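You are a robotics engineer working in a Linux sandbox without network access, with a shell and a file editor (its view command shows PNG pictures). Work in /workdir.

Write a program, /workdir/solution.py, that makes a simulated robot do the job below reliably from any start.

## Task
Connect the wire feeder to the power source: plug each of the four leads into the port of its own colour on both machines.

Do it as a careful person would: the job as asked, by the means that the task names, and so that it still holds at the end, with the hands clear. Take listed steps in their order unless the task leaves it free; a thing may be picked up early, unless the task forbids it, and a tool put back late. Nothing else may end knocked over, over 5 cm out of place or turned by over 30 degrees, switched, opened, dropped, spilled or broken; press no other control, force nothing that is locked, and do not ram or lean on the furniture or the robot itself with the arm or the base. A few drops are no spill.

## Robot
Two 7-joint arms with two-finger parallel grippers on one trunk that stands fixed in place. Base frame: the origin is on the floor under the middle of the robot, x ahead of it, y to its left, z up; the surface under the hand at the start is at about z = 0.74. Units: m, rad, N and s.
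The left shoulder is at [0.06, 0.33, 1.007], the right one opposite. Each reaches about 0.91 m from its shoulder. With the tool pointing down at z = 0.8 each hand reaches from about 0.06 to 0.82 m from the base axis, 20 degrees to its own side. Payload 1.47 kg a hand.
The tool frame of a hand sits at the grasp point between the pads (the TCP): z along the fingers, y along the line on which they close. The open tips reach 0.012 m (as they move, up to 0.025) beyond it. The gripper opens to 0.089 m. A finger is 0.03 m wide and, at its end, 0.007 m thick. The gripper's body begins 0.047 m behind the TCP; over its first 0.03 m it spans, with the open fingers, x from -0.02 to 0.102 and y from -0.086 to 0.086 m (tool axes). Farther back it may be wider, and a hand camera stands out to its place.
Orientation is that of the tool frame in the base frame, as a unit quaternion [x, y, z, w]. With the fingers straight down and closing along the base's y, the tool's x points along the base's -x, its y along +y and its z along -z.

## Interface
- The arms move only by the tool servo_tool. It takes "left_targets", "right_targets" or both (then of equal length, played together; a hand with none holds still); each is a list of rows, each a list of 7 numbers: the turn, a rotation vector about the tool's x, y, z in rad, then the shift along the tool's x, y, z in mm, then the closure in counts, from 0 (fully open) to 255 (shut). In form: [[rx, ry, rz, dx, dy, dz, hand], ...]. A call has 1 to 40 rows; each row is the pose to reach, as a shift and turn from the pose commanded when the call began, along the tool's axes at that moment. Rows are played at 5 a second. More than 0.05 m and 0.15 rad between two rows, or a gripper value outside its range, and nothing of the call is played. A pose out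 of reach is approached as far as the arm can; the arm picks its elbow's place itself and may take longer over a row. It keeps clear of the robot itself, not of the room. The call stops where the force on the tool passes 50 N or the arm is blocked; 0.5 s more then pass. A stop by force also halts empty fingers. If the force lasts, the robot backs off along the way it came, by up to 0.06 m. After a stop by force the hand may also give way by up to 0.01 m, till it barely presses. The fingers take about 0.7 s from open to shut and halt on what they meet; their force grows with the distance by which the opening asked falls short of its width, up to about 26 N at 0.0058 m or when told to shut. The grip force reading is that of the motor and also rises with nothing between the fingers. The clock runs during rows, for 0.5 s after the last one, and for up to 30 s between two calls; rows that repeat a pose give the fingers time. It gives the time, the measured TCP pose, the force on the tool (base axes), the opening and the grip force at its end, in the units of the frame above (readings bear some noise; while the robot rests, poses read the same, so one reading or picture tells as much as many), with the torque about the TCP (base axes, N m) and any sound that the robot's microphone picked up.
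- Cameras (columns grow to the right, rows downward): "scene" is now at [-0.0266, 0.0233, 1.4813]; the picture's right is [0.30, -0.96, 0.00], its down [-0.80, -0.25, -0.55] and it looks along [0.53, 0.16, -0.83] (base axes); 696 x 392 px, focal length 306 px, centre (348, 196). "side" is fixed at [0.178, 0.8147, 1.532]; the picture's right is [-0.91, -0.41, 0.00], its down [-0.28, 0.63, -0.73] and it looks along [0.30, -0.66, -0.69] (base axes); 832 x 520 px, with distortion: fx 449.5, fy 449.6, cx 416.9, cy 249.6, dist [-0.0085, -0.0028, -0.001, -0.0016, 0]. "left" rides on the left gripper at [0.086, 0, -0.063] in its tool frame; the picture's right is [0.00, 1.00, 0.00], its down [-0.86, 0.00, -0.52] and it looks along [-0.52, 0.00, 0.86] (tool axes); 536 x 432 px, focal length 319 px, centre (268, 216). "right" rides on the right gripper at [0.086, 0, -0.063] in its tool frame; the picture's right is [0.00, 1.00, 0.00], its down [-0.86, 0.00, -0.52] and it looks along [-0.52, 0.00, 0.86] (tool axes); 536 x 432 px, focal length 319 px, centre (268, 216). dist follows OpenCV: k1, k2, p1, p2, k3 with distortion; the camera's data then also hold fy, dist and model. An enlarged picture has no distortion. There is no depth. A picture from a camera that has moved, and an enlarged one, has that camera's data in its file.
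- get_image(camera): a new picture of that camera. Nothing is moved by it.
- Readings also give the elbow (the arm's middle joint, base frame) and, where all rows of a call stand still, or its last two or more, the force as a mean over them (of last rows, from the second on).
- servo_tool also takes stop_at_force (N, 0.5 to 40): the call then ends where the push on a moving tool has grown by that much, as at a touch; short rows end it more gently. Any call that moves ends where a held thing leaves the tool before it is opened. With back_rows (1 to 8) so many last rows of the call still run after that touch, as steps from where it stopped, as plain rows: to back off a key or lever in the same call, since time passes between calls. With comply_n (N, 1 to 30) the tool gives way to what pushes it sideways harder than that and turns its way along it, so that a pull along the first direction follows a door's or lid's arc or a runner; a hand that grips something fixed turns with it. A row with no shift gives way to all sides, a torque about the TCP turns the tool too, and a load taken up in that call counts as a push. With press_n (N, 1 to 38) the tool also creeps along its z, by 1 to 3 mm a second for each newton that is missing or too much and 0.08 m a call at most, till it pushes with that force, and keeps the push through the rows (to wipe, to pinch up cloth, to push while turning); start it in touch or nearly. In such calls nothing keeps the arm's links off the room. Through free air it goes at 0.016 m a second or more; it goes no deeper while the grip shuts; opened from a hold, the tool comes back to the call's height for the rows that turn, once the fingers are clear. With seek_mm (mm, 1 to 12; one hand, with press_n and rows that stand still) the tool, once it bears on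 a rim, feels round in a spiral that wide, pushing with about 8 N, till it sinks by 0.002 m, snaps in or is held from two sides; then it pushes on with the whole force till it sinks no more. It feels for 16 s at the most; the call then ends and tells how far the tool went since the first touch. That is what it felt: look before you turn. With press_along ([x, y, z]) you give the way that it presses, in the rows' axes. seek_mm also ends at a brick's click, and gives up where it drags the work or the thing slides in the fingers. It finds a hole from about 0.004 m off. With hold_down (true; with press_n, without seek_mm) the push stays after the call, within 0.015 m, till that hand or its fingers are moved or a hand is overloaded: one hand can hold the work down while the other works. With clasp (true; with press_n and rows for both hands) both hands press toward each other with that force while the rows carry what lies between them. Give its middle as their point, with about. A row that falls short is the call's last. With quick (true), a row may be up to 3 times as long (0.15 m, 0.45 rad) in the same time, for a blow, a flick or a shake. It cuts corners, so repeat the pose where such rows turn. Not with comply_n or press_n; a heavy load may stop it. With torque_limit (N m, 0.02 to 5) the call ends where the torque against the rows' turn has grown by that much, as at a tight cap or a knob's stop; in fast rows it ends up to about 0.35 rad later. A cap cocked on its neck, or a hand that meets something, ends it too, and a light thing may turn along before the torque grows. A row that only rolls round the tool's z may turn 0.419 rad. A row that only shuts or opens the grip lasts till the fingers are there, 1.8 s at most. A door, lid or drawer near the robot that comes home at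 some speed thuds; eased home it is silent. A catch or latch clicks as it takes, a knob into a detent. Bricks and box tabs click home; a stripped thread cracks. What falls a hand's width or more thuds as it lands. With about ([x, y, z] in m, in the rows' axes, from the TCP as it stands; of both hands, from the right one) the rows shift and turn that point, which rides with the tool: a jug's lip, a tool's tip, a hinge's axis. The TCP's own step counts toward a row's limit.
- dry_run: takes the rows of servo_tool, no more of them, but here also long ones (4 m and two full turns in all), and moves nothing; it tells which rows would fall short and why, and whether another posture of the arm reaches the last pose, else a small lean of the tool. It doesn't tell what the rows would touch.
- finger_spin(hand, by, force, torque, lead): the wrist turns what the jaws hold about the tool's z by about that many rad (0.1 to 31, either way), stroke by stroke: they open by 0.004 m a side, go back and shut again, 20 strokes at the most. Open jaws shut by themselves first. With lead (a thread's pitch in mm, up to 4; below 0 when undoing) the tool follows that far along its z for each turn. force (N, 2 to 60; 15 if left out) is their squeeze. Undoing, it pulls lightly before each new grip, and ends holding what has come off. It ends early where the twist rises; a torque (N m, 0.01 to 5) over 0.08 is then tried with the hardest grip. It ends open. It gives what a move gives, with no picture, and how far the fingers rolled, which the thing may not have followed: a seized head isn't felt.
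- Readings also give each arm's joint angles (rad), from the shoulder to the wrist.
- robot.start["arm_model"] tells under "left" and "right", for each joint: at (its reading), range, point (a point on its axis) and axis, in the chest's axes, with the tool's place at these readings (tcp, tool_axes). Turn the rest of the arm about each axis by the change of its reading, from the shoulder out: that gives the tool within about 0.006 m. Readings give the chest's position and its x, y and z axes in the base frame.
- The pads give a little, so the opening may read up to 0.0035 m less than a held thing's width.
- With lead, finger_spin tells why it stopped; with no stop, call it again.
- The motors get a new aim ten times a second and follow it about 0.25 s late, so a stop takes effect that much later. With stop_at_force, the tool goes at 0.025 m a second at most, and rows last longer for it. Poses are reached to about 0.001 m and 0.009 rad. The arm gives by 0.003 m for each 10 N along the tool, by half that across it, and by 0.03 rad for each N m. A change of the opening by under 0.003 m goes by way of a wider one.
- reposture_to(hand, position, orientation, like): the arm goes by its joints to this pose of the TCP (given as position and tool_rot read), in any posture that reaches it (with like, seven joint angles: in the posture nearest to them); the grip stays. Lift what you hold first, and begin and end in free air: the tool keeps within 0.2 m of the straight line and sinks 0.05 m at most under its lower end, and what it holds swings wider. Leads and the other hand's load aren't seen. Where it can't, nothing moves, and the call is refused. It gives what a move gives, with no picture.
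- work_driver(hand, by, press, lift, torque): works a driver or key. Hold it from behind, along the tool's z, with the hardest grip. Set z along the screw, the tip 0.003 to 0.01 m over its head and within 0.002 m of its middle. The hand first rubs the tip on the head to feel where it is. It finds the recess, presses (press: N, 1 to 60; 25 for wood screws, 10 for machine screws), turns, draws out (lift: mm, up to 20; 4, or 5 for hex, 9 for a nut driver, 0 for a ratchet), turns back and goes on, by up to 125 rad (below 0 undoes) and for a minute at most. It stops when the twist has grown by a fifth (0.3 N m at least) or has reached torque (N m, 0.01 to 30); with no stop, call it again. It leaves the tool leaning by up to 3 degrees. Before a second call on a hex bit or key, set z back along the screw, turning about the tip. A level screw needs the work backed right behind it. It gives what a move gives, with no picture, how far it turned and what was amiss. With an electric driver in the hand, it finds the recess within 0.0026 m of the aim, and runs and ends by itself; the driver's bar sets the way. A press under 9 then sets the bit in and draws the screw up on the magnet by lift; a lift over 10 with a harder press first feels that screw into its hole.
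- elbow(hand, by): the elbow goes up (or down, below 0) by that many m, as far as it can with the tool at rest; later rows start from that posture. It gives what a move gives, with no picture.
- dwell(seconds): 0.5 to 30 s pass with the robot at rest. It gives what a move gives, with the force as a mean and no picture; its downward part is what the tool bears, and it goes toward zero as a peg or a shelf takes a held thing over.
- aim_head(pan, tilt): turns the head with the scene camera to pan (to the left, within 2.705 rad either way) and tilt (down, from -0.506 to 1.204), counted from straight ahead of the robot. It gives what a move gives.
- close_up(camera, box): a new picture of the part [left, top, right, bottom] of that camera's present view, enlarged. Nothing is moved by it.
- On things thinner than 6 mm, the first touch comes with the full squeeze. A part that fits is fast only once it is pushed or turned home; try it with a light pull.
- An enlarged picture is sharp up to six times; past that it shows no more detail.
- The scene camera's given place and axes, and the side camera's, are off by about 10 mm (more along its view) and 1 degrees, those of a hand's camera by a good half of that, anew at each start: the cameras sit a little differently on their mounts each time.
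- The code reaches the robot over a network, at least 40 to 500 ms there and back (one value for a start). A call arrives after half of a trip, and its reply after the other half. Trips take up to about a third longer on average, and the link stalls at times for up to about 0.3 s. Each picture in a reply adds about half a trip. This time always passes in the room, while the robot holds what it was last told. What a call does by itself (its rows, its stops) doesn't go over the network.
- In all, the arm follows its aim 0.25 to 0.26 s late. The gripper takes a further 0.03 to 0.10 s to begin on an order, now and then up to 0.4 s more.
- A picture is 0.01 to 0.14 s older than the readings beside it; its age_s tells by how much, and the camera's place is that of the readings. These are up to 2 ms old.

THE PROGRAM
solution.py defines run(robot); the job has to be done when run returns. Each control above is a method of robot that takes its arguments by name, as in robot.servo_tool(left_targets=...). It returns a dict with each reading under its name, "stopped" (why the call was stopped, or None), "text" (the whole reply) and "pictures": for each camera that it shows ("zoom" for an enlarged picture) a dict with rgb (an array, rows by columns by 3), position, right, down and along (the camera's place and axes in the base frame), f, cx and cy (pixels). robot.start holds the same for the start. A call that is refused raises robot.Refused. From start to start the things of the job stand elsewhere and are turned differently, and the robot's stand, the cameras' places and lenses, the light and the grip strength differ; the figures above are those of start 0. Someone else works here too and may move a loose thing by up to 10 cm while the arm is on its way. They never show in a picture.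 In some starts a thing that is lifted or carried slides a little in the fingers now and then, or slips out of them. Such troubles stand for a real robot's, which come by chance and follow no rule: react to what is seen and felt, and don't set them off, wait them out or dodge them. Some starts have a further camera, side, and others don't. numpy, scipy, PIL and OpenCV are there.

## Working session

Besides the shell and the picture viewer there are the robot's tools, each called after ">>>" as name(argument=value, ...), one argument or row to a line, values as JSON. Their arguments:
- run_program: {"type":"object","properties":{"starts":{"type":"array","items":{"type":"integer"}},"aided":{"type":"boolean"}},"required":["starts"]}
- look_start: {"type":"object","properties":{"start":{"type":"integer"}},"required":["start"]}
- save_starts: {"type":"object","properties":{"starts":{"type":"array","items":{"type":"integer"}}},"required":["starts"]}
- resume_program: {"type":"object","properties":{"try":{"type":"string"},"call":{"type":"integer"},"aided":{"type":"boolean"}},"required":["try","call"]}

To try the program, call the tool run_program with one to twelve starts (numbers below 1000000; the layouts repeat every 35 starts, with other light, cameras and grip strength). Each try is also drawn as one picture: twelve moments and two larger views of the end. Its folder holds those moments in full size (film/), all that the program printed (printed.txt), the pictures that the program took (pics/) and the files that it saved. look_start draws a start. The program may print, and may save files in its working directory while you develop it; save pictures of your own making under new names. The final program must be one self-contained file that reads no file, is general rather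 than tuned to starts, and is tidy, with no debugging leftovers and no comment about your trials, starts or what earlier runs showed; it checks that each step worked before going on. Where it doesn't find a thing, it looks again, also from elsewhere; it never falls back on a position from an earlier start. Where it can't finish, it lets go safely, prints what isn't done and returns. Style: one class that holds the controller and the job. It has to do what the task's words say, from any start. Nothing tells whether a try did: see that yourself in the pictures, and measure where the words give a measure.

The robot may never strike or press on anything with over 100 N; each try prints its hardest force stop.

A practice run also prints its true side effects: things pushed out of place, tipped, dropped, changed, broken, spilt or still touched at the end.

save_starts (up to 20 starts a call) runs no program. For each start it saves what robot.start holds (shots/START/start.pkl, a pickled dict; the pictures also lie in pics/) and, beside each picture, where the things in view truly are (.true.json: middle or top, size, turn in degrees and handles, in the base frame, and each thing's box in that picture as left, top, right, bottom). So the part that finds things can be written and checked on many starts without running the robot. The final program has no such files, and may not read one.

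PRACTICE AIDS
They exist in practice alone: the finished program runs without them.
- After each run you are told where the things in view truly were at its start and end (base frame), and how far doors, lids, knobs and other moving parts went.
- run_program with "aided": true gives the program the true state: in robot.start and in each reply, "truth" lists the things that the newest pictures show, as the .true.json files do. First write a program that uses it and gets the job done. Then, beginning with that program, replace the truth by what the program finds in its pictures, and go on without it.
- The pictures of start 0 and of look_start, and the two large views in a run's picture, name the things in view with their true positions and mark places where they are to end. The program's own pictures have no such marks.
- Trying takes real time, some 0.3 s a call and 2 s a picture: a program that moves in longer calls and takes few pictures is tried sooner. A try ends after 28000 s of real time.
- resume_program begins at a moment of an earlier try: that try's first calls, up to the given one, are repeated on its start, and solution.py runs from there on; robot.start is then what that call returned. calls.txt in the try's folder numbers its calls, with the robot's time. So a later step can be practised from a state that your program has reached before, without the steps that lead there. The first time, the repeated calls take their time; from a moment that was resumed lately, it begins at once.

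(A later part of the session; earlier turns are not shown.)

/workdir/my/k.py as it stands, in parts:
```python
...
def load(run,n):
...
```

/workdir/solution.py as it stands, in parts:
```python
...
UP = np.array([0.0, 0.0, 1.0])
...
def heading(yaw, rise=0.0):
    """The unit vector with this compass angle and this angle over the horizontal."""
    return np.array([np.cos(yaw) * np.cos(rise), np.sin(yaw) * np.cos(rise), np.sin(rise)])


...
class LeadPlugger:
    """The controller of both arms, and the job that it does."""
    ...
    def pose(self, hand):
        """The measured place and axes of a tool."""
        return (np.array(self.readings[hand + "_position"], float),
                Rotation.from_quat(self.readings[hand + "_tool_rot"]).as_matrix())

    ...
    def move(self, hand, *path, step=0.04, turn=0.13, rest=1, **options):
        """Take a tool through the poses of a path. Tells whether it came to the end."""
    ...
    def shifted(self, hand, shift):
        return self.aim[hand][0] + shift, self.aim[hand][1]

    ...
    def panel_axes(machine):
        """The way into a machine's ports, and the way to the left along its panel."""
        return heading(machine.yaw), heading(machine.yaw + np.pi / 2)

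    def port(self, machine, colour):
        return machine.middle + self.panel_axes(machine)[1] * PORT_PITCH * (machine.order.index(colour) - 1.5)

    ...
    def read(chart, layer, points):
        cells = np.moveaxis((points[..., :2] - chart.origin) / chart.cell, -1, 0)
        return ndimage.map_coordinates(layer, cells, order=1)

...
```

```bash
cd /workdir && cat src/p5*.py; cat my/ed.py my/ev.py my/lg.sh my/push.py build.sh; ls runs | tail -20
```

```text
    # --------------------------------------------------------------------- leads

    def without_fingers(self, view):
        """A hand camera's picture with NaN where its own fingers are."""
        place, axes = view.tool
        half = view.opening / 2
        tip = np.interp(view.opening, (0.03, 0.06, WIDE), (0.026, 0.023, 0.014))
        corners = np.array([(x, half + y, tip - z) for x in (-0.017, 0.017)
                            for y, z in ((-0.0015, 0.0), (0.009, 0.0), (0.016, 0.01), (0.035, 0.06), (-0.0015, 0.06))])
        image = view.rgb.copy()
        for side in (1, -1):
            pixels = self.project(view, place + (corners * (1, side, 1)) @ axes.T)
            cv2.fillConvexPoly(image, cv2.convexHull(np.rint(pixels).astype(np.int32)), (np.nan,) * 3)
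        return image

    def screens(self):
        """The corners of the bodies that hide the table: the machines and the plugs in their ports."""
        for machine in self.machines:
            frame = np.array([*self.panel_axes(machine), UP])
            width = MACHINE_HALF_WIDTH + 0.003
            yield machine.middle + np.array(list(itertools.product(
                (-0.006, MACHINE_DEPTH), (-width, width), (-PORT_HEIGHT, MACHINE_HEIGHT - PORT_HEIGHT)))) @ frame
            for colour in machine.plugged:
                yield self.port(machine, colour) + np.array(list(itertools.product(
                    (-2 * BARREL_HALF, 0.0), (-0.01, 0.01), (-0.01, 0.01)))) @ frame

    def chart(self, views, middle, extent, cell):
        """A map of the table from hand views: how much each cell looks like each lead, and where it is bare."""
        origin = middle[:2] - extent
        x, y = np.meshgrid(*(origin[k] + cell * np.arange(int(2 * extent[k] / cell)) for k in (0, 1)), indexing="ij")
        level = self.table + 0.0075
        grid = np.dstack([x, y, np.full_like(x, level)])
        layers = np.zeros((5, *x.shape), np.float32)
        nearest = np.full(x.shape, np.inf)
        for view in views:
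            eye = self.eye(view)[0]
            rgb = self.sample(view, grid, self.without_fingers(view))
            for corners in self.screens():
                drop = np.maximum(eye[2] - corners[:, 2:], 0.02)
                shadow = eye[:2] + (corners[:, :2] - eye[:2]) * (eye[2] - level) / drop
                outline = cv2.convexHull(np.rint((shadow - origin) / cell).astype(np.int32)[:, ::-1].copy())
                cv2.fillConvexPoly(rgb, outline, (np.nan,) * 3)
            rgb = cv2.GaussianBlur(rgb, (3, 3), 0.6)
            distance = np.where(np.isnan(rgb[..., 0]), np.inf, np.linalg.norm(grid - eye, axis=-1) / view.f)
            better = distance < nearest
            layers[:, better] = self.sort_colours(np.nan_to_num(rgb), cell)[:, better]
            nearest = np.minimum(nearest, distance)
        bare = cv2.medianBlur(layers[4].astype(np.uint8), 5)
        top = self.table_top(bare, origin, cell)
        leads = top * ndimage.grey_closing(layers[:4], (1, *[int(0.0035 / cell) | 1] * 2))
        glare = (bare == 0) & (leads.sum(0) - leads < 0.5)
        leads = np.where(glare, ndimage.grey_closing(leads, (1, *[int(0.009 / cell) | 1] * 2)), leads)
        return Record(origin=origin, cell=cell, like=dict(zip(COLOURS, leads)), lead=leads.max(0),
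                      bare=(bare * top).astype(np.float32))

    def table_top(self, bare, origin, cell):
        """The cells of a chart that are on the table, whose outline grows with each wide stretch of wood seen."""
        patches = ndimage.label(ndimage.maximum_filter(bare, int(0.02 / cell)))[0]
        wide = bare * (np.bincount(patches.ravel()) * cell ** 2 > 0.1)[patches]
        wood = cv2.findNonZero(cv2.morphologyEx(wide, cv2.MORPH_OPEN, np.ones((int(0.025 / cell),) * 2, np.uint8)))
        if wood is not None:
            corners = np.vstack([self.table_outline, origin + cell * cv2.convexHull(wood).reshape(-1, 2)[:, ::-1]])
            self.table_outline = cv2.convexHull(corners.astype(np.float32)).reshape(-1, 2)
        top = np.zeros_like(bare)
        if len(self.table_outline):
            cv2.fillConvexPoly(top, np.rint((self.table_outline - origin) / cell).astype(np.int32)[:, ::-1].copy(), 1)
        return top

    def sort_colours(self, rgb, cell):
        """A layer for each lead's colour and one for bare wood, from a picture of the table from above."""
        wood = self.is_wood(rgb, 1.0) & (rgb[..., 0] > 30)
        if not wood.any():
            return np.zeros((5, *wood.shape))
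        typical = np.median(rgb[wood], axis=0)
        weight = (wood & (rgb[..., 0] > 0.55 * typical[0])).astype(np.float32)[..., None]
        window = (int(0.06 / cell),) * 2
        local = (cv2.blur(rgb * weight, window) + 0.02 * typical) / (cv2.blur(weight, window)[..., None] + 0.02)
        yellowness = (rgb[..., 1] - rgb[..., 2]) / np.maximum(local[..., 1] - local[..., 2], 10)
        highlight = (rgb[..., 2] > 0.87 * rgb[..., 0]) | (yellowness > 1.7)
        rgb = rgb * WOOD / local
        tints = [self.tint(rgb, colour) for colour in COLOURS[:3]]
        tints[1] = np.maximum(tints[1], np.clip(yellowness - 1.45, 0, 3 * tints[1]).clip(max=1))
        tinted = np.max(tints, axis=0)
        warmth = np.maximum(rgb[..., 0] - 0.6 * rgb[..., 2], 0.3 * rgb.max(-1)) / (WOOD[0] - 0.6 * WOOD[2])
        fringe = ndimage.maximum_filter(tints[2], int(0.004 / cell) | 1)
        black = np.clip(0.5 + (0.48 - warmth) / 0.3, 0, 1) * np.clip(1.5 - 3 * np.maximum(tinted, 0.6 * fringe), 0, 1)
        return np.array([*tints, black, self.is_wood(rgb, 1.3) & ~highlight & (np.maximum(tinted, black) < 0.5)])

    @staticmethod
    def read(chart, layer, points):
        cells = np.moveaxis((points[..., :2] - chart.origin) / chart.cell, -1, 0)
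        return ndimage.map_coordinates(layer, cells, order=1)

    @staticmethod
    def spread(place, yaw, along, across):
        """A grid of points on the table, at distances along and across a heading from a place."""
        return (place[:2] + np.asarray(along)[:, None, None] * heading(yaw)[:2]
                + np.asarray(across)[None, :, None] * heading(yaw + np.pi / 2)[:2])

    def fit_plug(self, chart, colour, place):
        """The plug that best explains the chart near a place, with a score of how well it does."""
        radius, layer = BARREL_RADIUS[colour], chart.like[colour]
        along, across = np.arange(-0.0215, 0.022, 0.001), np.arange(-radius - 0.0045, radius + 0.005, 0.001)
        u, v = np.abs(along)[:, None], np.abs(across)[None, :]
        barrel, flanks = (u < BARREL_HALF) & (v < radius), (u < BARREL_HALF) & (v > radius)
        shoulders = (u > BARREL_HALF) & (v > 0.6 * radius)
        weights = (1.0 * barrel - 0.7 * flanks - 0.7 * shoulders) / barrel.sum()

        def misfit(pose):
            return -np.sum(weights * self.read(chart, layer, self.spread(pose[:2] / 1000, pose[2] / 20, along, across)))

        guess = min((np.array([*(1000 * (place + shift * heading(yaw)[:2])), 20 * yaw])
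                     for yaw in np.arange(12) * np.pi / 12 for shift in (-0.006, 0.0, 0.006)), key=misfit)
        fit = optimize.minimize(misfit, guess, method="Nelder-Mead", options={
            "initial_simplex": np.vstack([guess, guess + 2 * np.eye(3)]), "xatol": 0.05, "fatol": 1e-3})
        place, yaw = fit.x[:2] / 1000, fit.x[2] / 20

        def trace(layer, way, distances, width):
            points = self.spread(place, way, distances, np.linspace(-width, width, 7))
            return self.read(chart, layer, points).max(1).mean()

        tails = [trace(layer, way, -np.linspace(0.029, 0.042, 8), 0.005) for way in (yaw, yaw + np.pi)]
        pins = [trace(chart.like["yellow"], way, np.linspace(0.019, 0.025, 5), 0.002) for way in (yaw, yaw + np.pi)]
        end = int(np.argmax(np.array(tails) + 0.7 * np.array(pins)))
        patch = self.read(chart, layer, self.spread(place, yaw, along, across))
        ends = max(patch[shoulders & (side * along[:, None] > 0.018) & (v < radius)].mean() for side in (1, -1))
        fullness = min(patch[barrel & (side * across > 0.45 * radius) & (half * along[:, None] > 0)].mean()
                       for side in (1, -1) for half in (1, -1))
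        return Record(colour=colour, chart=chart, place=np.append(place, self.table + radius), yaw=wrap(yaw + np.pi * end),
                      parts=np.round([-fit.fun, fullness, ends, tails[end], tails[1 - end], pins[end], pins[1 - end]], 2),  # DEV
                      score=0.5 * (fullness - fit.fun) + 0.3 * (min(tails[end], 0.8) - 0.8) - 0.5 * max(ends - 0.3, 0))

    def find_plugs(self, chart, colour):
        """The loose plugs of a colour that a chart shows, the surest first."""
        layer = chart.like[colour]
        blob = (cv2.GaussianBlur(layer, (0, 0), 0.65 * BARREL_RADIUS[colour] / chart.cell)
                - 0.6 * ndimage.uniform_filter(layer, int(0.05 / chart.cell)))
        peaks = np.argwhere((blob == ndimage.maximum_filter(blob, int(0.02 / chart.cell))) & (blob > 0.4))
        plugs = []
        for peak in sorted(peaks, key=lambda peak: -blob[tuple(peak)])[:14]:
            place = chart.origin + peak * chart.cell
            around = self.spread(place, 0.0, *[np.linspace(-0.03, 0.03, 9)] * 2)
            if self.read(chart, chart.bare, around).mean() > 0.2:
                plugs.append(self.fit_plug(chart, colour, place))
        self.cands = plugs  # DEV
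        return self.distinct([plug for plug in plugs if plug.score > 0.55])

    @staticmethod
    def distinct(plugs):
        """The surest sighting of each plug, the surest first."""
        kept = []
        for plug in sorted(plugs, key=lambda plug: -plug.score):
            if all(np.linalg.norm(plug.place - other.place) > 0.02 for other in kept):
                kept.append(plug)
        return kept

    def follow_cable(self, plug):
        """Points along a plug's cable as (distance from the plug, place, heading toward the plug)."""
        place, yaw, missed, points = plug.place - FERRULE_END * heading(plug.yaw), plug.yaw, 0, []
        bends = np.linspace(-0.6, 0.6, 25)
        for length in np.arange(FERRULE_END + 0.01, 0.26, 0.01):
            fits = np.array([self.read(plug.chart, plug.chart.like[plug.colour], self.spread(
                place, yaw + bend, np.linspace(-0.016, -0.006, 5), np.linspace(-0.005, 0.005, 9))).mean(0)
                @ np.hanning(11)[1:-1] / 5 for bend in bends])
            best = np.argmax(fits - 0.15 * bends ** 2)
            missed = 0 if fits[best] > 0.35 else missed + 1
            if missed > 4:
                break
            yaw += 0.0 if missed else bends[best]
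            place = place - 0.01 * heading(yaw)
            if not missed:
                points.append((length, place, yaw))
        return points

    def table_margin(self, place):
        """How far a place is inside the table's edge."""
        return cv2.pointPolygonTest(self.table_outline, (float(place[0]), float(place[1])), True)

    def guess_plug(self, chart, colour, other_end):
        """Where a hidden plug should be: just past where its cable, traced from the other end, is last seen."""
        lit = np.max([chart.bare, *(chart.like[each] for each in COLOURS[:3])], axis=0)
        unshaded = ndimage.uniform_filter(lit, int(0.025 / chart.cell)) > 0.45
        pieces = ndimage.label((chart.like[colour] > 0.6) & unshaded, np.ones((3, 3)))[0]
        long = np.bincount(pieces.ravel()) * chart.cell ** 2 > 0.02 * 2 * CABLE_RADIUS[colour]
        core = ndimage.binary_erosion(long[pieces] & (pieces > 0), np.ones((3, 3)))
        points = chart.origin + 0.005 * np.unique(np.rint(np.argwhere(core) * chart.cell / 0.005), axis=0)
        if len(points) < 4:
            return None
        gaps = distance_matrix(points, points)
        along = csgraph.shortest_path(csgraph.minimum_spanning_tree(gaps * (gaps < 0.14)), directed=False,
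                                      indices=np.argmin(np.linalg.norm(points - other_end[:2], axis=1)))
        along[np.isinf(along)] = 0.0
        last = np.argmax(along)
        piece = points[gaps[last] < 0.03]
        way = np.linalg.svd(piece - piece.mean(0), full_matrices=False)[2][0]
        way = way * (1 if way @ (points[last] - piece.mean(0)) > 0 else -1)
        return Record(colour=colour, chart=chart, yaw=np.arctan2(way[1], way[0]), score=0.0,
                      traced=np.count_nonzero(along),
                      place=np.append(piece.mean(0) + (0.015 + FERRULE_END) * way, self.table + BARREL_RADIUS[colour]))

    @staticmethod
    def plug_edges(colour, with_pin):
        """Points on the edges of a plug seen from the side: along it, across it, toward the eye, and 1 on its rims."""
        pin, barrel = PIN_RADIUS[colour], BARREL_RADIUS[colour]
        flanks = [((0.005, barrel), (0.012, barrel)), ((-0.017, 0.645 * barrel), (-0.024, 0.52 * barrel))]
        rims = [(BARREL_HALF, 0.93 * barrel, 17), (-BARREL_HALF, 0.97 * barrel, 17), (-FERRULE_END, 0.5 * barrel, 9)]
        if with_pin:
            flanks.append(((BARREL_HALF + 0.004, pin), (PIN_TIP - 0.002, pin)))
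            rims.append((PIN_TIP, 0.6 * pin, 7))
        points = [(along, side * radius, 0.0, 0) for flank in flanks
                  for along, radius in np.linspace(*flank, 8) for side in (1, -1)]
        points += [(along, radius * part, radius * np.sqrt(1 - part ** 2), 1) for along, radius, count in rims
                   for part in np.linspace(-0.92, 0.92, count)]
        return np.array(points).T

    def fit_outline(self, view, colour, middle, way, ranges, with_pin=True):
        """Fit a plug that points up the picture to the edges in a close view.

        It is sought over ranges along it, across it and toward the eye (mm) and of its pitch (degrees).
        Gives its middle, the way that it points, and from 0 to 1 how clear its edges are.
        """
        across = unit(np.cross(self.eye(view)[0] - middle, way))
        frame = np.array([way, across, np.cross(way, across)])
        along, aside, near, rim = self.plug_edges(colour, with_pin)

        def edge_maps(blur):
            image = np.log(cv2.GaussianBlur(view.rgb, (0, 0), blur) + 25)
            slopes = blur * np.linalg.norm(np.gradient(image, axis=(1, 0)), axis=-1)
            return slopes / (slopes + 0.1)

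        def misfit(poses, edges):
            pitch, slew = np.radians(poses[..., 3:4]), np.radians(poses[..., 4:5])
            local = np.stack([along * np.cos(pitch) - near * np.sin(pitch), aside + along * slew,
                              along * np.sin(pitch) + near * np.cos(pitch)], axis=-1)
            column, row = np.moveaxis(self.project(view, middle + (local + poses[..., None, :3] / 1000) @ frame), -1, 0)
            return -ndimage.map_coordinates(edges, [np.broadcast_to(rim, row.shape), row, column], order=1).mean(-1)

        def refine(pose, edges):
            simplex = np.vstack([pose, pose + np.diag([0.3, 0.2, 1.0, 3.0, 0.4])])
            return optimize.minimize(misfit, pose, args=(edges,), method="Nelder-Mead",
                                     options={"initial_simplex": simplex, "xatol": 0.05, "fatol": 1e-4}).x

        coarse, fine = edge_maps(2.5), edge_maps(1.0)
        guesses = np.array(list(itertools.product(*ranges, (0.0,))))
        guesses = guesses[np.argsort(misfit(guesses, coarse))[:12:3]]
        pose = min((refine(refine(guess, coarse), fine) for guess in guesses), key=lambda pose: misfit(pose, fine))
        pitch = np.radians(pose[3])
        self.log('   outline', colour, np.round(pose, 1), round(float(-misfit(pose, fine)), 2))  # DEV
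        return middle + pose[:3] @ frame / 1000, np.cos(pitch) * way + np.sin(pitch) * frame[2], -misfit(pose, fine)
def sub(path, old, new):
    path='/workdir/src/'+path
    s=open(path).read()
    assert s.count(old)==1,(path,old[:60],s.count(old))
    open(path,'w').write(s.replace(old,new))
def between(path, a, b, new):
    path='/workdir/src/'+path
    s=open(path).read()
    i=s.index(a); j=s.index(b,i) if b else len(s)
    open(path,'w').write(s[:i]+new+s[j:])
import sys,re,glob,numpy as np
quiet='-q' in sys.argv
for r in sorted(glob.glob('/workdir/runs/'+sys.argv[1]+'*')):
    print(r.split('/')[-1]); cur=[];odd=False;ports=[];k=0;ks=0
    for l in open(r+'/log.txt'):
        t,_,s=l.strip().partition(' '); s=s.strip()
        if s.startswith('kept'):
            k=s.split()[1]
            if 'survey' in s: ks=k
        elif s.startswith('deliver'): cur+=[t,f'k{ks}',' '.join(s.split()[:3])]
        elif s.startswith('lay out'): cur+=[t,f'k{ks}',re.sub(r'(\.\d\d\d)\d',r'\1',s).replace('lay out ','LAY ').replace(', ',',')]; odd|=not quiet
        elif s.startswith('hover'):
            w=s.split()
            if int(w[-4])>0 or float(w[-2])>0.008: cur.append(f'hover(k{k} cl{w[-4]} mv{w[-2]})'); odd|=float(w[-2])>0.008 or int(w[-4])>25
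        elif s.startswith('outline'): sc=float(s.split()[-1])
        elif s.startswith('INHAND'):
            n=list(map(float,re.findall(r'-?\d+\.?\d*',s)))
            if n[0]<0.8 or not 0.8<n[1]<1.12 or sc<0.47 or len(n)>2 and (abs(n[4])>1.8 or abs(n[5])>5): cur.append(f'hold(k{k} {n} {sc})'); odd=True
        elif s.startswith(('not seen','NO GRIP','lead not','RESEAT','SNAG','reposture ref','push 24')): cur.append(f'{s}(k{k})'); odd=True
        elif s.startswith('push 20') and 'False' in s: cur.append(s); odd=True
        elif s.startswith('errands') and ',0.00)' in s: cur.append('GUESS')
        elif s.startswith('rests') and ' 0' in s: cur.append(s)
        elif s.startswith('dry') and ks: cur.append('dry') if 'dry' not in cur else 0
        elif s.startswith('port seen'):
            if 'None' in s or np.linalg.norm(eval(s[14:]))>2.1: cur.append(s); odd=True
        elif s.startswith('PORT'): w=s.split(); ports.append((float(w[3]),float(w[5]),float(w[7]),k))
        elif s.startswith('.'):
            for key,name in (('held thing left','OUT'),('heard: pop','POP'),('passed its limit','FORCE'),('blocked','BLOCKED'),('thud','THUD')):
                if key in s: cur.append(name+t); odd=True
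        elif s.startswith('==='):
            if odd or ('not in' in s and 'LAY' not in ' '.join(cur)): print('  ',*cur,'=>',s.split(None,2)[2])
            cur=[];odd=False
    if cur: print('   rest:',*cur)
    if ports:
        p=np.array([q[:3] for q in ports]); print('   ports',len(p),'gap',p[:,0].min(),p[:,0].max(),'clear',p[:,1].min(),'col',p[:,2].min(), [q for q in ports if q[0]>1.5 or q[1]<0.42 or q[2]<0.75])
#!/bin/bash
# lg.sh run t0 t1
awk -v a=$2 -v b=$3 '{t=substr($1,2)+0; if (t>=a && t<=b) print}' /workdir/runs/$1/log.txt | cut -c1-${4:-330}
import re,glob,sys,numpy as np
R=[]
for r in [r for a in sys.argv[1:] if a[0]!='-' for r in sorted(glob.glob(f'/workdir/runs/{a}*'))]:
    L=open(r+'/log.txt').read().split('\n'); hold=None
    for i,l in enumerate(L):
        if 'deliver' in l: hand,col=l.split()[2:4]
        if 'RESEAT' in l: col=l.split()[-1]
        if 'INHAND' in l: hold=list(map(float,re.findall(r'-?\d+\.?\d*',l)))[1:3]
        if 'touch depth' in l:
            td=float(l.split()[3]); t=lambda s:float(s[1:s.index(']')])
            if 'True' in l: R.append((r[-12:],col,hand[0],*hold,td*1000,0,0,0,0,0,True,t(l))); continue
            m=re.search(r'first touch: (\[[^\]]*\])',L[i+1]); w=np.array(eval(m.group(1)))*1000 if m else np.zeros(3)
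            rot=float(re.search(r'err \S+ (\S+)',L[i+1]).group(1))
            R.append((r[-12:],col,hand[0],*hold,round(td*1000,1),round(t(L[i+1])-t(l),1),round(w[2],1),rot,round(1000*float(L[i+2].split()[4]),1) if 'push' in L[i+2] else 0,0,'True' in L[i+2],t(l)))
print(len(R),'fail',sum(not r[11] for r in R))
for c in ('red','yellow','blue','black'):
    a=np.array([r[3:10] for r in R if r[1]==c and r[11]],float); print(c,len(a),'nose lean touch time dz rot depth: med',np.median(a,0).round(2),'sd',a.std(0).round(2))
for r in R:
    if not r[11] or r[6]>4.5: print(*r)
#!/bin/bash
cd /workdir; cat src/p*.py > solution.py; python3 -m py_compile solution.py
010_start19
010_start2
010_start3
010_start4
011_start8
011_start9
012_start10
012_start11
012_start12
012_start14
012_start18
012_start9
013_start14
013_start15
013_start16
013_start17
013_start20
013_start21
013_start22
013_start23
```

```bash
cd /workdir && python3 my/ev.py 013 -q | cut -c1-420; python3 my/push.py 012 013
```

```text
013_start14
   [110.6] k3 deliver left black hold(k6 [0.4, 0.92] 0.6000000238418579) => IN
   [304.9] k17 deliver left red hover(k18 cl5 mv0.0025) NO GRIP(k18) => not in
   [416.7] k25 deliver left yellow push 20 depth 0.0108 False push 24 depth 0.0131 False(k28) hold(k29 [-3.8, 0.84] 0.5899999737739563) => not in
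   [575.1] k34 deliver right yellow push 20 depth 0.0131 False push 24 depth 0.018 True(k37) => IN
   [711.9] k42 deliver left blue OUT[736.9] THUD[736.9] => not in
   ports 8 gap -0.4 0.3 clear 0.5400000214576721 col 0.93 []
013_start15
   [61.2] k1 deliver left yellow hold(k4 [1.7, 0.8] 0.6000000238418579) push 20 depth 0.0142 False push 24 depth 0.0142 False(k4) OUT[112.4] => not in
   [780.9] k64 LAY left yellow [0.638,0.175] 17 to [0.563,0.190] -14 spot [0.565,0.198] r 0.003 lean 0.0 clutter 0 lead not at the spot(k65) => not in
   GUESS rests 4 grasps 0 [1004.9] k87 deliver left blue push 20 depth 0.0112 False push 24 depth 0.0135 False(k90) => IN
   GUESS [1108.8] k95 LAY left yellow [0.496,0.282] 161 to [0.526,0.372] 72 spot [0.559,0.215] r 0.003 lean 0.0 clutter 0 NO GRIP(k97) => not in
   GUESS rests 4 grasps 0 [1157.7] k101 LAY left yellow [0.507,0.305] 172 to [0.492,0.425] 100 spot [0.581,0.216] r 0.003 lean 0.0 clutter 0 lead not at the spot(k102) => not in
   GUESS rests 4 grasps 0 [1262.0] k112 LAY left yellow [0.637,0.175] -16 to [0.532,0.175] 0 spot [0.537,0.275] r 0.003 lean 0.0 clutter 79 lead not at the spot(k113) => not in
   rest: GUESS rests 4 grasps 0 rests 4 grasps 0 GUESS rests 4 grasps 0 rests 4 grasps 0 RESEAT yellow(k125) GUESS rests 4 grasps 0 GUESS rests 4 grasps 0 GUESS rests 4 grasps 0 GUESS rests 4 grasps 0
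   ports 24 gap -0.6 7.8 clear 0.20000000298023224 col 0.0 [(7.8, 0.6200000047683716, 0.86, '123'), (5.0, 0.20999999344348907, 0.0, '125'), (4.7, 0.20999999344348907, 0.0, '141'), (6.1, 0.20000000298023224, 0.0, '157')]
013_start16
   GUESS [159.9] k8 deliver left red hold(k10 [5.1, 1.13] 0.5400000214576721) => IN
   [423.4] k28 deliver left yellow push 20 depth 0.0119 False push 24 depth 0.0123 False(k31) hold(k32 [-1.6, 0.79] 0.5699999928474426) => not in
   [493.1] k33 deliver left yellow push 20 depth 0.0118 False push 24 depth 0.0144 True(k36) => IN
   ports 8 gap -0.3 0.8 clear 0.49000000953674316 col 0.75 []
013_start17
   [361.8] k27 deliver right blue OUT[377.2] => not in
   [386.6] k30 deliver right blue push 20 depth 0.0143 False push 24 depth 0.014 False(k33) push 20 depth 0.0128 False push 24 depth 0.0124 False(k34) hold(k35 [3.0, 0.77] 0.5899999737739563) push 20 depth 0.0138 False push 24 depth 0.0135 False(k35) => not in
   [549.4] k40 deliver right blue push 20 depth 0.0107 False push 24 depth 0.0124 False(k43) hold(k44 [-1.8, 0.73] 0.5899999737739563) => not in
   [650.5] k47 deliver right blue push 20 depth 0.0138 False push 24 depth 0.0167 True(k50) => IN
   ports 8 gap -0.4 0.2 clear 0.5099999904632568 col 0.9 []
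013_start20
   [342.5] k23 deliver right yellow OUT[367.9] THUD[367.9] => not in
   ports 8 gap -0.3 0.5 clear 0.5099999904632568 col 0.77 []
013_start21
   [146.4] k7 deliver left red push 20 depth 0.0115 False push 24 depth 0.0132 False(k10) hold(k11 [-0.4, 0.81] 0.6000000238418579) => not in
   rest: rests 0 grasps 12 rests 0 grasps 12 rests 0 grasps 12 rests 0 grasps 12 rests 0 grasps 12 rests 0 grasps 12
   ports 24 gap -1.4 5.2 clear 0.1899999976158142 col 0.0 [(5.1, 0.1899999976158142, 0.0, '50'), (5.2, 0.1899999976158142, 0.0, '63'), (4.9, 0.1899999976158142, 0.0, '76')]
013_start22
   [212.7] k9 deliver left red push 20 depth 0.0092 False push 24 depth 0.0108 False(k12) hold(k13 [-2.1, 0.81] 0.5699999928474426) => not in
   [364.0] k21 LAY right black [0.398,-0.126] -97 to [0.458,-0.096] -72 spot [0.398,-0.126] r 0.009 lean 0.0 clutter 8 NO GRIP(k22) => not in
   [395.4] k23 LAY right black [0.396,-0.123] -97 to [0.456,-0.093] -72 spot [0.396,-0.123] r 0.009 lean 0.0 clutter 9 NO GRIP(k24) => not in
   [441.9] k27 deliver right black hold(k29 [-0.1, 1.11] 0.46000000834465027) => not in
   [674.4] k45 deliver right red push 20 depth 0.0096 False push 24 depth 0.0148 True(k48) => IN
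   [725.4] k49 deliver left yellow push 20 depth 0.0108 False push 24 depth 0.0156 False(k52) hold(k53 [0.1, 0.86] 0.5699999928474426) => IN
   ports 8 gap -0.7 1.0 clear 0.5 col 0.77 []
013_start23
   [148.2] k7 deliver right red push 20 depth 0.0127 False push 24 depth 0.0161 True(k10) => IN
   ports 8 gap -0.5 0.3 clear 0.5 col 0.89 []
121 fail 18
red 26 nose lean touch time dz rot depth: med [ 3.6   0.95  1.9   4.15  0.6   0.07 14.3 ] sd [0.99 0.05 1.11 0.68 0.55 0.04 0.44]
yellow 24 nose lean touch time dz rot depth: med [ 3.55  0.96  2.45  4.    0.5   0.08 14.2 ] sd [1.22 0.04 1.57 1.18 0.92 0.02 0.73]
blue 27 nose lean touch time dz rot depth: med [ 3.6   0.95  2.7   3.9   0.4   0.06 14.3 ] sd [1.12 0.02 1.29 2.31 0.62 0.03 0.45]
black 26 nose lean touch time dz rot depth: med [ 3.    0.95  1.7   3.4   0.8   0.04 14.  ] sd [1.04 0.03 1.31 3.15 0.45 0.02 0.44]
/012_start10 yellow r 3.7 0.92 3.7 17.9 -1.1 0.021 12.8 0 False 494.7
/012_start10 blue l 2.9 0.94 4.2 11.7 1.3 0.068 14.6 0 True 647.0
/012_start11 red r 1.5 0.85 0.7 5.1 1.0 0.052 14.3 0 True 125.1
/012_start11 black l 3.6 0.98 1.4 2.9 -0.5 0.053 8.4 0 False 226.6
/012_start18 red r 3.5 0.94 4.2 4.8 0.2 0.084 14.6 0 True 239.3
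/012_start18 black l 4.3 0.95 4.1 15.8 0.4 0.043 14.7 0 True 384.4
/012_start18 yellow l 3.7 0.97 3.9 8.9 -0.1 0.045 13.6 0 True 527.7
s/012_start9 yellow l 3.5 0.97 4.4 4.8 0.6 0.101 14.8 0 True 433.5
s/012_start9 yellow r 2.2 0.84 2.0 4.9 0.1 0.098 14.4 0 True 488.4
/013_start14 black r 3.0 0.93 1.0 4.6 1.1 0.092 14.0 0 True 238.9
/013_start14 red l 2.7 0.95 2.1 4.6 0.3 0.069 14.1 0 True 400.1
/013_start14 yellow l 3.2 0.97 0.2 5.3 0.1 0.164 10.8 0 False 463.1
/013_start14 yellow l 1.2 0.88 0.0 6.4 3.1 0.07 14.0 0 True 556.6
/013_start14 yellow r 5.0 0.97 4.0 18.0 2.9 0.039 13.1 0 False 620.1
/013_start14 blue r 4.6 0.96 2.5 4.9 -0.2 0.057 14.3 0 True 695.3
/013_start15 yellow l 1.7 0.8 0.9 6.8 2.2 0.084 14.2 0 False 99.0
/013_start15 blue l 2.6 0.94 0.1 10.5 4.2 0.122 11.2 0 False 1038.9
/013_start15 yellow r 4.4 0.95 7.6 6.1 3.5 0.106 15.7 0 True 1345.5
/013_start16 yellow l 2.7 0.91 4.1 4.4 0.2 0.144 11.9 0 False 456.3
/013_start16 yellow l 3.9 0.96 3.9 3.7 -0.4 0.089 11.8 0 False 528.1
/013_start16 blue l 2.3 0.9 3.4 4.6 0.4 0.09 13.6 0 True 643.2
/013_start17 red l 4.7 0.94 2.1 4.9 0.9 0.125 14.9 0 True 89.2
/013_start17 blue r 3.2 0.92 1.6 4.3 0.0 0.118 14.3 0 False 418.9
/013_start17 blue r 2.1 0.88 3.9 6.8 0.3 0.144 12.8 0 False 439.9
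/013_start17 blue r 3.0 0.77 3.9 6.9 -0.4 0.159 13.8 0 False 461.8
/013_start17 blue r 3.3 0.95 1.5 4.4 0.3 0.157 10.7 0 False 582.0
/013_start17 blue r 3.8 0.94 4.2 17.6 1.5 0.042 13.8 0 False 682.6
/013_start20 red l 4.6 0.94 1.3 5.1 1.1 0.143 14.9 0 True 225.8
/013_start20 red r 3.0 0.95 4.0 6.0 0.3 0.098 14.7 0 True 274.1
/013_start21 red l 4.7 0.95 2.0 4.3 0.0 0.161 11.5 0 False 185.2
/013_start21 black l 4.9 0.96 4.6 14.6 0.7 0.029 15.6 0 True 399.2
/013_start21 blue l 6.0 0.95 2.7 5.1 1.1 0.154 15.6 0 True 579.9
/013_start21 blue r 3.8 0.96 4.5 5.0 0.5 0.12 14.8 0 True 669.9
/013_start22 red l 2.7 0.92 1.4 4.5 -0.2 0.169 9.2 0 False 250.2
/013_start22 black l 2.8 0.91 4.2 5.4 0.3 0.055 14.0 0 True 342.8
/013_start22 black r 2.2 0.88 0.3 5.4 1.0 0.064 14.3 0 True 567.0
/013_start22 red r 2.3 0.82 0.9 5.6 3.2 0.052 9.6 0 False 703.5
/013_start22 yellow l 5.0 0.87 1.4 4.3 -0.3 0.16 10.8 0 False 760.4
/013_start23 red l 3.6 0.95 0.7 4.8 1.5 0.162 13.8 0 True 99.6
/013_start23 red r 4.4 0.95 3.7 17.8 2.0 0.057 12.7 0 False 178.9
/013_start23 blue r 3.6 0.95 4.0 13.3 -1.0 0.024 14.6 0 True 376.1
```

```bash
cd /workdir; my/lg.sh 013_start22 240 262 520; echo; my/lg.sh 013_start17 410 470 520
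```

```text
[240.9]    . l [0.5115, 0.2638, 0.84] err 2.0 0.003 F [0.2, 0.7, 0.2] w 0.0149 q [-0.2, 0.0, 0.4, 2.6, -2.7, 0.4, 2.8]
[240.9]    outline red [0.6, 0.1, -0.3, 0.7, 0.8] 0.6100000143051147
[240.9] kept 12 inhand
[240.9] INHAND nose 2.7 lean 0.92 
[240.9] port seen off [0.0, 0.0, 0.0]
[245.1]    . l [0.5419, 0.265, 0.8173] err 1.5 0.007 F [-0.2, 0.7, -0.2] w 0.0149 q [-0.2, 0.2, 0.4, 2.5, -2.7, 0.5, 2.8]
[246.5]    . l [0.5394, 0.2658, 0.816] err 0.8 0.003 F [-0.6, 0.1, -0.1] w 0.0149 q [-0.2, 0.2, 0.4, 2.5, -2.7, 0.5, 2.8]
[247.9]    . l [0.5413, 0.264, 0.8171] err 1.1 0.002 F [-0.2, 0.0, -1.3] w 0.0149 q [-0.2, 0.2, 0.4, 2.5, -2.7, 0.5, 2.8]
[250.2]    . l [0.5459, 0.2647, 0.816] err 14.7 0.002 F [0.3, 0.4, -0.3] w 0.0149 q [-0.2, 0.2, 0.4, 2.5, -2.7, 0.5, 2.8] stopped in row 7 (left hand): the force on the tool changed by as much as was asked; the commanded pose now li
[250.2] touch depth 0.0014 False
[254.7]    . l [0.5588, 0.265, 0.816] err 12.9 0.169 F [-1.1, 0.4, 1.5] w 0.0145 q [-0.2, 0.2, 0.3, 2.3, -2.4, 0.2, 2.5] the left tool went since the first touch: [0.0096, 0.0003, -0.0002] stopped in row 5 (left hand): it sank and bears again, or is held from two sides; the commanded pose is now th
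[254.7] push 20 depth 0.0092 False
[258.5]    . l [0.5613, 0.2649, 0.8152] err 2.6 0.027 F [-24.5, -1.8, 1.9] w 0.0145 q [-0.2, 0.3, 0.2, 2.3, -2.3, 0.2, 2.4]
[258.5] push 24 depth 0.0108 False
[261.7]    . l [0.5398, 0.2672, 0.819] err 15.3 0.027 F [-0.3, 0.3, -0.7] w 0.0145 q [-0.2, 0.2, 0.3, 2.4, -2.4, 0.2, 2.5]

[414.0]    . r [0.4914, -0.137, 0.8349] err 1.5 0.002 F [-0.3, 0.9, 0.8] w 0.0147 q [-1.2, -0.9, 1.9, 2.7, 0.1, -0.4, 1.1]
[414.0]    outline blue [-0.0, 0.2, -0.2, 2.5, -0.1] 0.6299999952316284
[414.0] kept 33 inhand
[414.0] INHAND nose 3.2 lean 0.92 
[414.0] port seen off [0.0, 0.0, 0.0]
[417.0]    . r [0.5221, -0.1398, 0.811] err 0.4 0.002 F [-0.4, -0.4, -0.7] w 0.0147 q [-1.4, -0.9, 2.0, 2.6, 0.0, -0.5, 1.1]
[418.9]    . r [0.5275, -0.1401, 0.8109] err 15.3 0.003 F [0.0, 0.4, -0.1] w 0.0147 q [-1.4, -0.9, 2.0, 2.6, -0.0, -0.5, 1.1] stopped in row 7 (right hand): the force on the tool changed by as much as was asked; the commanded pose now l
[418.9] touch depth 0.0016 False
[423.2]    . r [0.543, -0.1412, 0.811] err 15.6 0.118 F [0.7, 0.4, -0.2] w 0.0147 q [-1.5, -0.8, 2.0, 2.5, -0.1, -0.4, 1.1] the right tool went since the first touch: [0.0125, -0.0009, 0.0] stopped in row 5 (right hand): it sank and bears again, or is held from two sides; the commanded pose is now t
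[423.2] push 20 depth 0.0143 False
[426.8]    . r [0.5432, -0.1413, 0.8114] err 0.5 0.017 F [-24.3, 3.3, 1.7] w 0.0147 q [-1.5, -0.7, 2.0, 2.5, -0.2, -0.3, 1.1]
[426.8] push 24 depth 0.014 False
[429.9]    . r [0.5168, -0.1396, 0.8149] err 13.1 0.021 F [-0.5, -0.4, -0.1] w 0.0147 q [-1.4, -0.7, 2.0, 2.6, -0.1, -0.3, 1.1]
[431.7]    . r [0.4913, -0.1362, 0.836] err 0.2 0.004 F [-0.5, 0.1, -0.3] w 0.0147 q [-1.2, -0.9, 1.9, 2.7, 0.0, -0.4, 1.1]
[431.7]    outline blue [-0.3, 0.3, -0.3, 2.6, 0.9] 0.6100000143051147
[431.7] kept 34 inhand
[431.7] INHAND nose 2.1 lean 0.88 
[431.7] port seen off [0.0, 0.0, 1.0]
[434.7]    . r [0.522, -0.1391, 0.8106] err 2.1 0.007 F [-0.1, -0.4, -0.2] w 0.0147 q [-1.4, -0.9, 2.0, 2.6, -0.0, -0.4, 1.1]
[436.1]    . r [0.5238, -0.1381, 0.8128] err 2.3 0.005 F [-0.2, 0.1, 0.1] w 0.0147 q [-1.4, -0.9, 2.0, 2.6, -0.0, -0.4, 1.1]
[437.3]    . r [0.5229, -0.141, 0.8124] err 1.4 0.005 F [0.5, 1.0, -0.1] w 0.0147 q [-1.4, -0.9, 2.0, 2.6, -0.0, -0.4, 1.1]
[439.9]    . r [0.531, -0.141, 0.8121] err 14.4 0.004 F [0.4, 0.5, -1.3] w 0.0147 q [-1.4, -0.9, 2.0, 2.6, -0.1, -0.4, 1.1] stopped in row 10 (right hand): the force on the tool changed by as much as was asked; the commanded pose now 
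[439.9] touch depth 0.0039 False
[446.7]    . r [0.5436, -0.1416, 0.8122] err 12.9 0.144 F [-0.8, 0.8, 0.0] w 0.0147 q [-1.6, -0.6, 2.0, 2.5, -0.2, -0.3, 1.0] the right tool went since the first touch: [0.0085, -0.0001, 0.0003] stopped in row 5 (right hand): it sank and bears again, or is held from two sides; the commanded pose is now t
[446.7] push 20 depth 0.0128 False
[450.2]    . r [0.544, -0.1413, 0.813] err 0.9 0.028 F [-23.3, 2.9, 0.8] w 0.0147 q [-1.6, -0.6, 2.1, 2.5, -0.2, -0.2, 1.0]
[450.2] push 24 depth 0.0124 False
[453.4]    . r [0.5183, -0.1387, 0.8154] err 11.8 0.023 F [-0.1, -0.6, -0.1] w 0.0147 q [-1.5, -0.6, 2.0, 2.6, -0.2, -0.3, 1.0]
[455.2]    . r [0.492, -0.1362, 0.8357] err 1.5 0.005 F [-0.3, 0.0, -0.3] w 0.0147 q [-1.2, -0.8, 1.8, 2.7, -0.0, -0.4, 1.1]
[455.2]    outline blue [1.9, 0.1, -0.8, 6.5, 2.2] 0.5899999737739563
[455.2] kept 35 inhand
[455.2] INHAND nose 3.0 lean 0.77 
[455.2] port seen off [0.0, 0.0, 0.0]
[458.2]    . r [0.5228, -0.1408, 0.8117] err 1.3 0.004 F [0.1, -0.7, -0.1] w 0.0147 q [-1.4, -0.8, 2.0, 2.6, -0.1, -0.4, 1.1]
[459.4]    . r [0.5226, -0.14, 0.8116] err 1.9 0.004 F [-0.4, 0.3, -0.4] w 0.0147 q [-1.4, -0.8, 2.0, 2.6, -0.1, -0.4, 1.1]
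[461.8]    . r [0.5305, -0.1408, 0.8116] err 12.7 0.004 F [-0.3, 0.0, -0.3] w 0.0147 q [-1.5, -0.8, 2.0, 2.6, -0.1, -0.4, 1.1] stopped in row 9 (right hand): the force on the tool changed by as much as was asked; the commanded pose now l
[461.8] touch depth 0.0039 False
[468.7]    . r [0.5443, -0.1413, 0.8116] err 13.7 0.159 F [-0.7, 0.0, -0.1] w 0.0147 q [-1.7, -0.6, 2.1, 2.5, -0.3, -0.2, 1.0] the right tool went since the first touch: [0.0101, -0.0002, -0.0004] stopped in row 5 (right hand): it sank and bears again, or is held from two sides; the commanded pose is now t
[468.7] push 20 depth 0.0138 False
```

```bash
cd /workdir && ls runs/013_start22 | head -20; sed -n 1,12p runs/013_start22/calls.txt | cut -c1-200; grep -n "seek" runs/013_start22/calls.txt | cut -c1-250 | head -20
```

```text
calls.txt
film
film.png
k001_survey.pkl
k002_hover.pkl
k003_survey.pkl
k004_hover.pkl
k005_survey.pkl
k006_hover.pkl
k007_survey.pkl
k008_hover.pkl
k009_survey.pkl
k010_hover.pkl
k011_inhand.pkl
k012_inhand.pkl
k013_inhand.pkl
k014_survey.pkl
k015_survey.pkl
k016_survey.pkl
k017_survey.pkl
1 3.2 s reposture_to
2 4.6 s servo_tool
3 8.0 s reposture_to
4 9.4 s servo_tool
5 10.8 s aim_head
6 11.1 s close_up
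7 11.6 s dry_run
8 14.4 s servo_tool
9 14.7 s get_image
10 15.2 s dry_run
11 17.6 s servo_tool
12 17.9 s get_image
```

```bash
cd /workdir && ls my runs; awk '$2>236 && $2<262' runs/013_start22/calls.txt; awk '$2>410 && $2<428' runs/013_start17/calls.txt; cat my/k.py | head -40
```

```text
my:
a.py
b.py
base.py
ch.py
ed.py
ev.py
fit.pkl
fit.py
geo.py
geom.py
ih.pkl
ih.py
k.py
lay.py
lg.sh
m1.png
m2.png
m3.png
mont.py
ns.py
out.png
pe.py
push.py
slips.py
sm.sh
sv.py
t.png
tile.py
truths.py
vis.py

runs:
003_start0
004_start0
005_start0
006_start19
006_start28
006_start32
007_start7
008_start7
009_start1
009_start13
009_start19
009_start2
009_start3
009_start4
009_start5
009_start6
010_start1
010_start13
010_start19
010_start2
010_start3
010_start4
011_start8
011_start9
012_start10
012_start11
012_start12
012_start14
012_start18
012_start9
013_start14
013_start15
013_start16
013_start17
013_start20
013_start21
013_start22
013_start23
124 240.9 s servo_tool
125 241.2 s get_image
126 241.7 s close_up
127 242.4 s dry_run
128 245.1 s servo_tool
129 246.5 s servo_tool
130 247.9 s servo_tool
131 250.2 s servo_tool
132 254.7 s servo_tool
133 258.5 s servo_tool
134 261.7 s servo_tool
247 414.0 s servo_tool
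248 414.1 s get_image
249 414.2 s close_up
250 414.5 s dry_run
251 417.0 s servo_tool
252 418.9 s servo_tool
253 423.2 s servo_tool
254 426.8 s servo_tool
"""helpers for kept records"""
import sys,pickle,glob,cv2,numpy as np,importlib
sys.path.insert(0,'/workdir'); sys.path.insert(0,'/workdir/my')
import solution as S
from collections import Counter
def load(run,n):
    f=glob.glob(f'/workdir/runs/{run}/k{int(n):03d}_*.pkl')[0]
    d=pickle.load(open(f,'rb'))
    P=S.LeadPlugger.__new__(S.LeadPlugger)
    P.mount=d['mount'];P.machines=d['machines'];P.table=d['table'];P.gains={};P.readings={'clock':d['clock']};P.table_outline=d.get('outline',np.zeros((0,2)))
    P.log=lambda *a:None
    for v in d['views']:
        v.rgb=cv2.imdecode(v.rgb,1).astype(np.float32)*v.gains; P.gains[v.camera]=v.gains
    d['name']=f.split('_')[-1][:-4]
    return P,d
def bgr(v): return np.ascontiguousarray(v.rgb.clip(0,255).astype(np.uint8)[...,::-1])
def tile(ims,cols,out,maxw=1700):
    H=max(i.shape[0] for i in ims);W=max(i.shape[1] for i in ims)
    ims=[cv2.copyMakeBorder(i,0,H-i.shape[0],0,W-i.shape[1],0) for i in ims]
    while len(ims)%cols: ims.append(np.zeros_like(ims[0]))
    im=np.vstack([np.hstack(ims[i:i+cols]) for i in range(0,len(ims),cols)])
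    if im.shape[1]>maxw:
        k=maxw/im.shape[1]; im=cv2.resize(im,None,fx=k,fy=k,interpolation=cv2.INTER_AREA)
    cv2.imwrite(out,im)
if __name__=='__main__':
    run=sys.argv[1]; cols=int(sys.argv[2]); ims=[]
    for n in sys.argv[3:]:
        P,d=load(run,n)
        for v in d['views']:
            im=bgr(v); cv2.putText(im,f"{n} {d['name']} {v.camera}",(5,18),0,0.55,(0,255,255),1); ims.append(im)
    tile(ims,cols,'/workdir/my/out.png')
```

```bash
cd /workdir && cp solution.py my/solution_013.py && cat > my/exp.sh <<'EOF'
#!/bin/bash
# exp.sh run keptnumber body.py : solution.py = program + experiment that starts from a kept state
cd /workdir
python3 - "$1" "$2" "$3" <<'PY'
import sys,glob,pickle,base64
d=pickle.load(open(glob.glob(f'/workdir/runs/{sys.argv[1]}/k{int(sys.argv[2]):03d}_*.pkl')[0],'rb'))
d['hand']=d['views'][0].camera; d['gains']=d['views'][0].gains; del d['views']
src=''.join(open(f).read() for f in sorted(glob.glob('/workdir/src/p*.py')))
src+=f'''

def run(robot):
    import pickle, base64
    d = pickle.loads(base64.b64decode({base64.b64encode(pickle.dumps(d))!r}))
    self = LeadPlugger(robot)
    self.mount, self.machines, self.table, self.table_outline = d['mount'], d['machines'], d['table'], d['outline']
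    self.measured = True
    hand, held = d['hand'], d.get('held')
    self.gains[hand] = d['gains']
    if held:
        self.opening[hand] = 0.0
        machine = min(self.machines, key=lambda m: np.linalg.norm(self.port(m, held.colour) - self.aim[hand][0]))
        inward = heading(machine.yaw)
        frame = np.array([*self.panel_axes(machine), UP])
        first = self.aim[hand]
    def show(tag=''):
        r = self.readings
        place, axes = self.pose(hand)
        tip = frame @ (place + axes @ held.tip - self.port(machine, held.colour))
        print(tag, r['clock'], 'tip', np.round(1000 * tip, 1), 'rot', np.round(frame @ Rotation.from_matrix(axes @ first[1].T).as_rotvec(), 3),
              'F', np.round(frame @ r[hand + '_contact_force'], 1), 'T', np.round(frame @ r[hand + '_torque'], 2), 'w', r[hand + '_grip_width'], r[hand + '_finger_force'], self.sounds, (r['stopped'] or '')[:50])
'''+''.join('    '+l for l in open(sys.argv[3]))
open('/workdir/solution.py','w').write(src)
PY
python3 -m py_compile solution.py
EOF
chmod +x my/exp.sh; cat > my/x.py <<'EOF'
show('start')
print(held)
for i in range(16):
    self.move(hand, self.shifted(hand, 0.002 * inward), step=0.001, rest=2)
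    show()
    if self.sounds or abs(frame[0] @ self.readings[hand + '_contact_force']) > 28: break
EOF
my/exp.sh 013_start22 12 my/x.py
```

```text
(no output)
```

>>> resume_program(
  try="013_start22",
  call=130,
)

```text
start 22: the program ran to its end; ended at 277 s after 16 calls; force stops 0; side effects: hook source is still touched; hook warm lead a is still touched; picture: runs/014_start22/film.png
truly, at the start (base frame, m): blue water hose middle [0.354, 0.213, 0.744]; blue plug middle [0.38, 0.514, 0.747], turned -5.0 degrees; blue plug middle [0.328, -0.088, 0.747], turned 175.0 degrees; yellow gas hose middle [0.374, 0.066, 0.743]; yellow plug middle [0.431, 0.363, 0.747], turned -11.0 degrees; yellow plug middle [0.314, -0.23, 0.747], turned 169.0 degrees; black power cable middle [0.516, 0.061, 0.744]; black plug middle [0.534, 0.364, 0.749], turned 0.0 degrees; black plug middle [0.479, -0.239, 0.749], turned 173.0 degrees; red return hose middle [0.495, 0.142, 0.745]; red plug middle [0.475, 0.444, 0.747], turned 3.0 degrees; red plug middle [0.531, -0.157, 0.748], turned -167.0 degrees
truly, at the end (base frame, m): blue water hose middle [0.354, 0.213, 0.744]; blue plug middle [0.38, 0.514, 0.747], turned -5.0 degrees; blue plug middle [0.328, -0.088, 0.747], turned 175.0 degrees; yellow gas hose middle [0.369, 0.051, 0.743]; yellow plug middle [0.446, 0.341, 0.747], turned -19.0 degrees; yellow plug middle [0.31, -0.245, 0.747], turned 167.0 degrees; black power cable middle [0.417, 0.056, 0.744]; black plug middle [0.483, 0.346, 0.749], turned -23.0 degrees; black plug middle [0.421, -0.245, 0.749], turned -172.0 degrees; red return hose middle [0.424, 0.074, 0.757]; red plug middle [0.573, 0.266, 0.788], turned 94.0 degrees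; red plug middle [0.434, -0.211, 0.748], turned 5.0 degrees; power source middle [0.717, 0.307, 0.855], turned -87.0 degrees; wire feeder middle [0.684, -0.037, 0.835], turned -92.0 degrees
truly, parts that move: white sample box lid flap turns from 90 (shut) to 0 (open) degrees: 0 at the start, 0 to 0 on the way, 0 at the end; white sample box left lid wing turns from 90 (shut) to 0 (open) degrees: 0 at the start, 0 to 0 on the way, 0 at the end
start 247.9 tip [-3.5 -1.1  0.1] rot [0. 0. 0.] F [ 0.2  0.1 -0.4] T [-0.02  0.    0.03] w 0.0146 22.9 [] 
namespace(colour='red', lean=np.float64(0.9225552737677912), tip=array([ 0.0063175 , -0.        ,  0.05222861]))
 249.7 tip [-2.4 -1.1  0.3] rot [0. 0. 0.] F [0.9 0.1 0.3] T [ 0.02  0.01 -0.01] w 0.0146 23.0 [] 
 251.6 tip [-0.  -0.5  0.1] rot [0. 0. 0.] F [ 0.1 -0.1 -0.9] T [0.   0.   0.03] w 0.0146 23.4 [] 
 253.3 tip [ 1.7 -0.4 -0.2] rot [ 0.     0.003 -0.   ] F [ 0.4 -0.  -1. ] T [-0.01  0.    0.02] w 0.0146 22.9 [] 
 255.2 tip [ 3.4 -0.5 -0.1] rot [0.001 0.003 0.003] F [-1.8  2.2  0.7] T [0.04 0.07 0.08] w 0.0146 22.6 [] 
 257.1 tip [ 4.5 -0.3 -0.2] rot [ 0.     0.009 -0.   ] F [-3.5  1.3 -1.2] T [0.03 0.15 0.04] w 0.0146 22.8 [] 
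 258.9 tip [ 4.7 -0.3 -0.1] rot [ 0.001  0.009 -0.002] F [-5.4  0.5 -0.3] T [0.08 0.12 0.08] w 0.0146 23.0 [] 
 260.7 tip [ 7.4 -0.2 -0.4] rot [0.001 0.006 0.003] F [-4.9  1.5  0.3] T [0.08 0.12 0.08] w 0.0146 22.9 [] 
 262.5 tip [ 8.1 -0.5 -1.1] rot [ 0.     0.013 -0.   ] F [-7.7  1.8  0.4] T [0.04 0.2  0.06] w 0.0146 22.6 [] 
 264.3 tip [ 8.6 -0.5 -1.6] rot [ 0.002  0.013 -0.004] F [-10.   -0.    0.1] T [0.03 0.23 0.01] w 0.0146 22.7 [] 
 266.1 tip [ 9.  -0.8 -2.8] rot [ 0.003  0.015 -0.001] F [-12.3   2.2   1.2] T [0.08 0.27 0.1 ] w 0.0144 23.2 [] 
 267.9 tip [ 9.2 -0.9 -3.2] rot [ 0.004  0.02  -0.003] F [-13.3   2.8   0.7] T [0.05 0.32 0.11] w 0.0144 23.2 [] 
 269.7 tip [ 9.5 -1.  -3.4] rot [ 0.004  0.022 -0.003] F [-16.1   2.6   2.7] T [0.05 0.37 0.05] w 0.0144 22.6 [] 
 271.5 tip [10.3 -1.1 -4.2] rot [ 0.004  0.027 -0.003] F [-19.1   3.2   3.8] T [0.04 0.45 0.07] w 0.0144 22.6 [] 
 273.3 tip [11.  -1.3 -4.4] rot [ 0.002  0.027 -0.004] F [-20.3   2.5   3.9] T [0.04 0.51 0.1 ] w 0.0144 23.1 [] 
 275.1 tip [13.8 -1.  -3.9] rot [ 0.002  0.027 -0.004] F [-20.1   2.3   4.4] T [0.09 0.49 0.06] w 0.0144 22.9 [] 
 276.9 tip [14.9 -1.  -3.2] rot [ 0.003  0.022 -0.001] F [-21.4   3.8   4.5] T [0.13 0.33 0.15] w 0.0144 23.2 []
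```

```bash
cd /workdir && cat > my/x.py <<'EOF'
show('start')
along = lambda: (inward @ self.aim[hand][1]).tolist()
self.move(hand, self.shifted(hand, 0.02 * inward), step=0.0012, stop_at_force=3); show('touch')
self.move(hand, self.aim[hand], press_along=along(), press_n=20, seek_mm=7, rest=4, about=held.tip.tolist()); show('seek')
print(self.readings['text'])
EOF
my/exp.sh 013_start22 12 my/x.py
```

```text
(no output)
```

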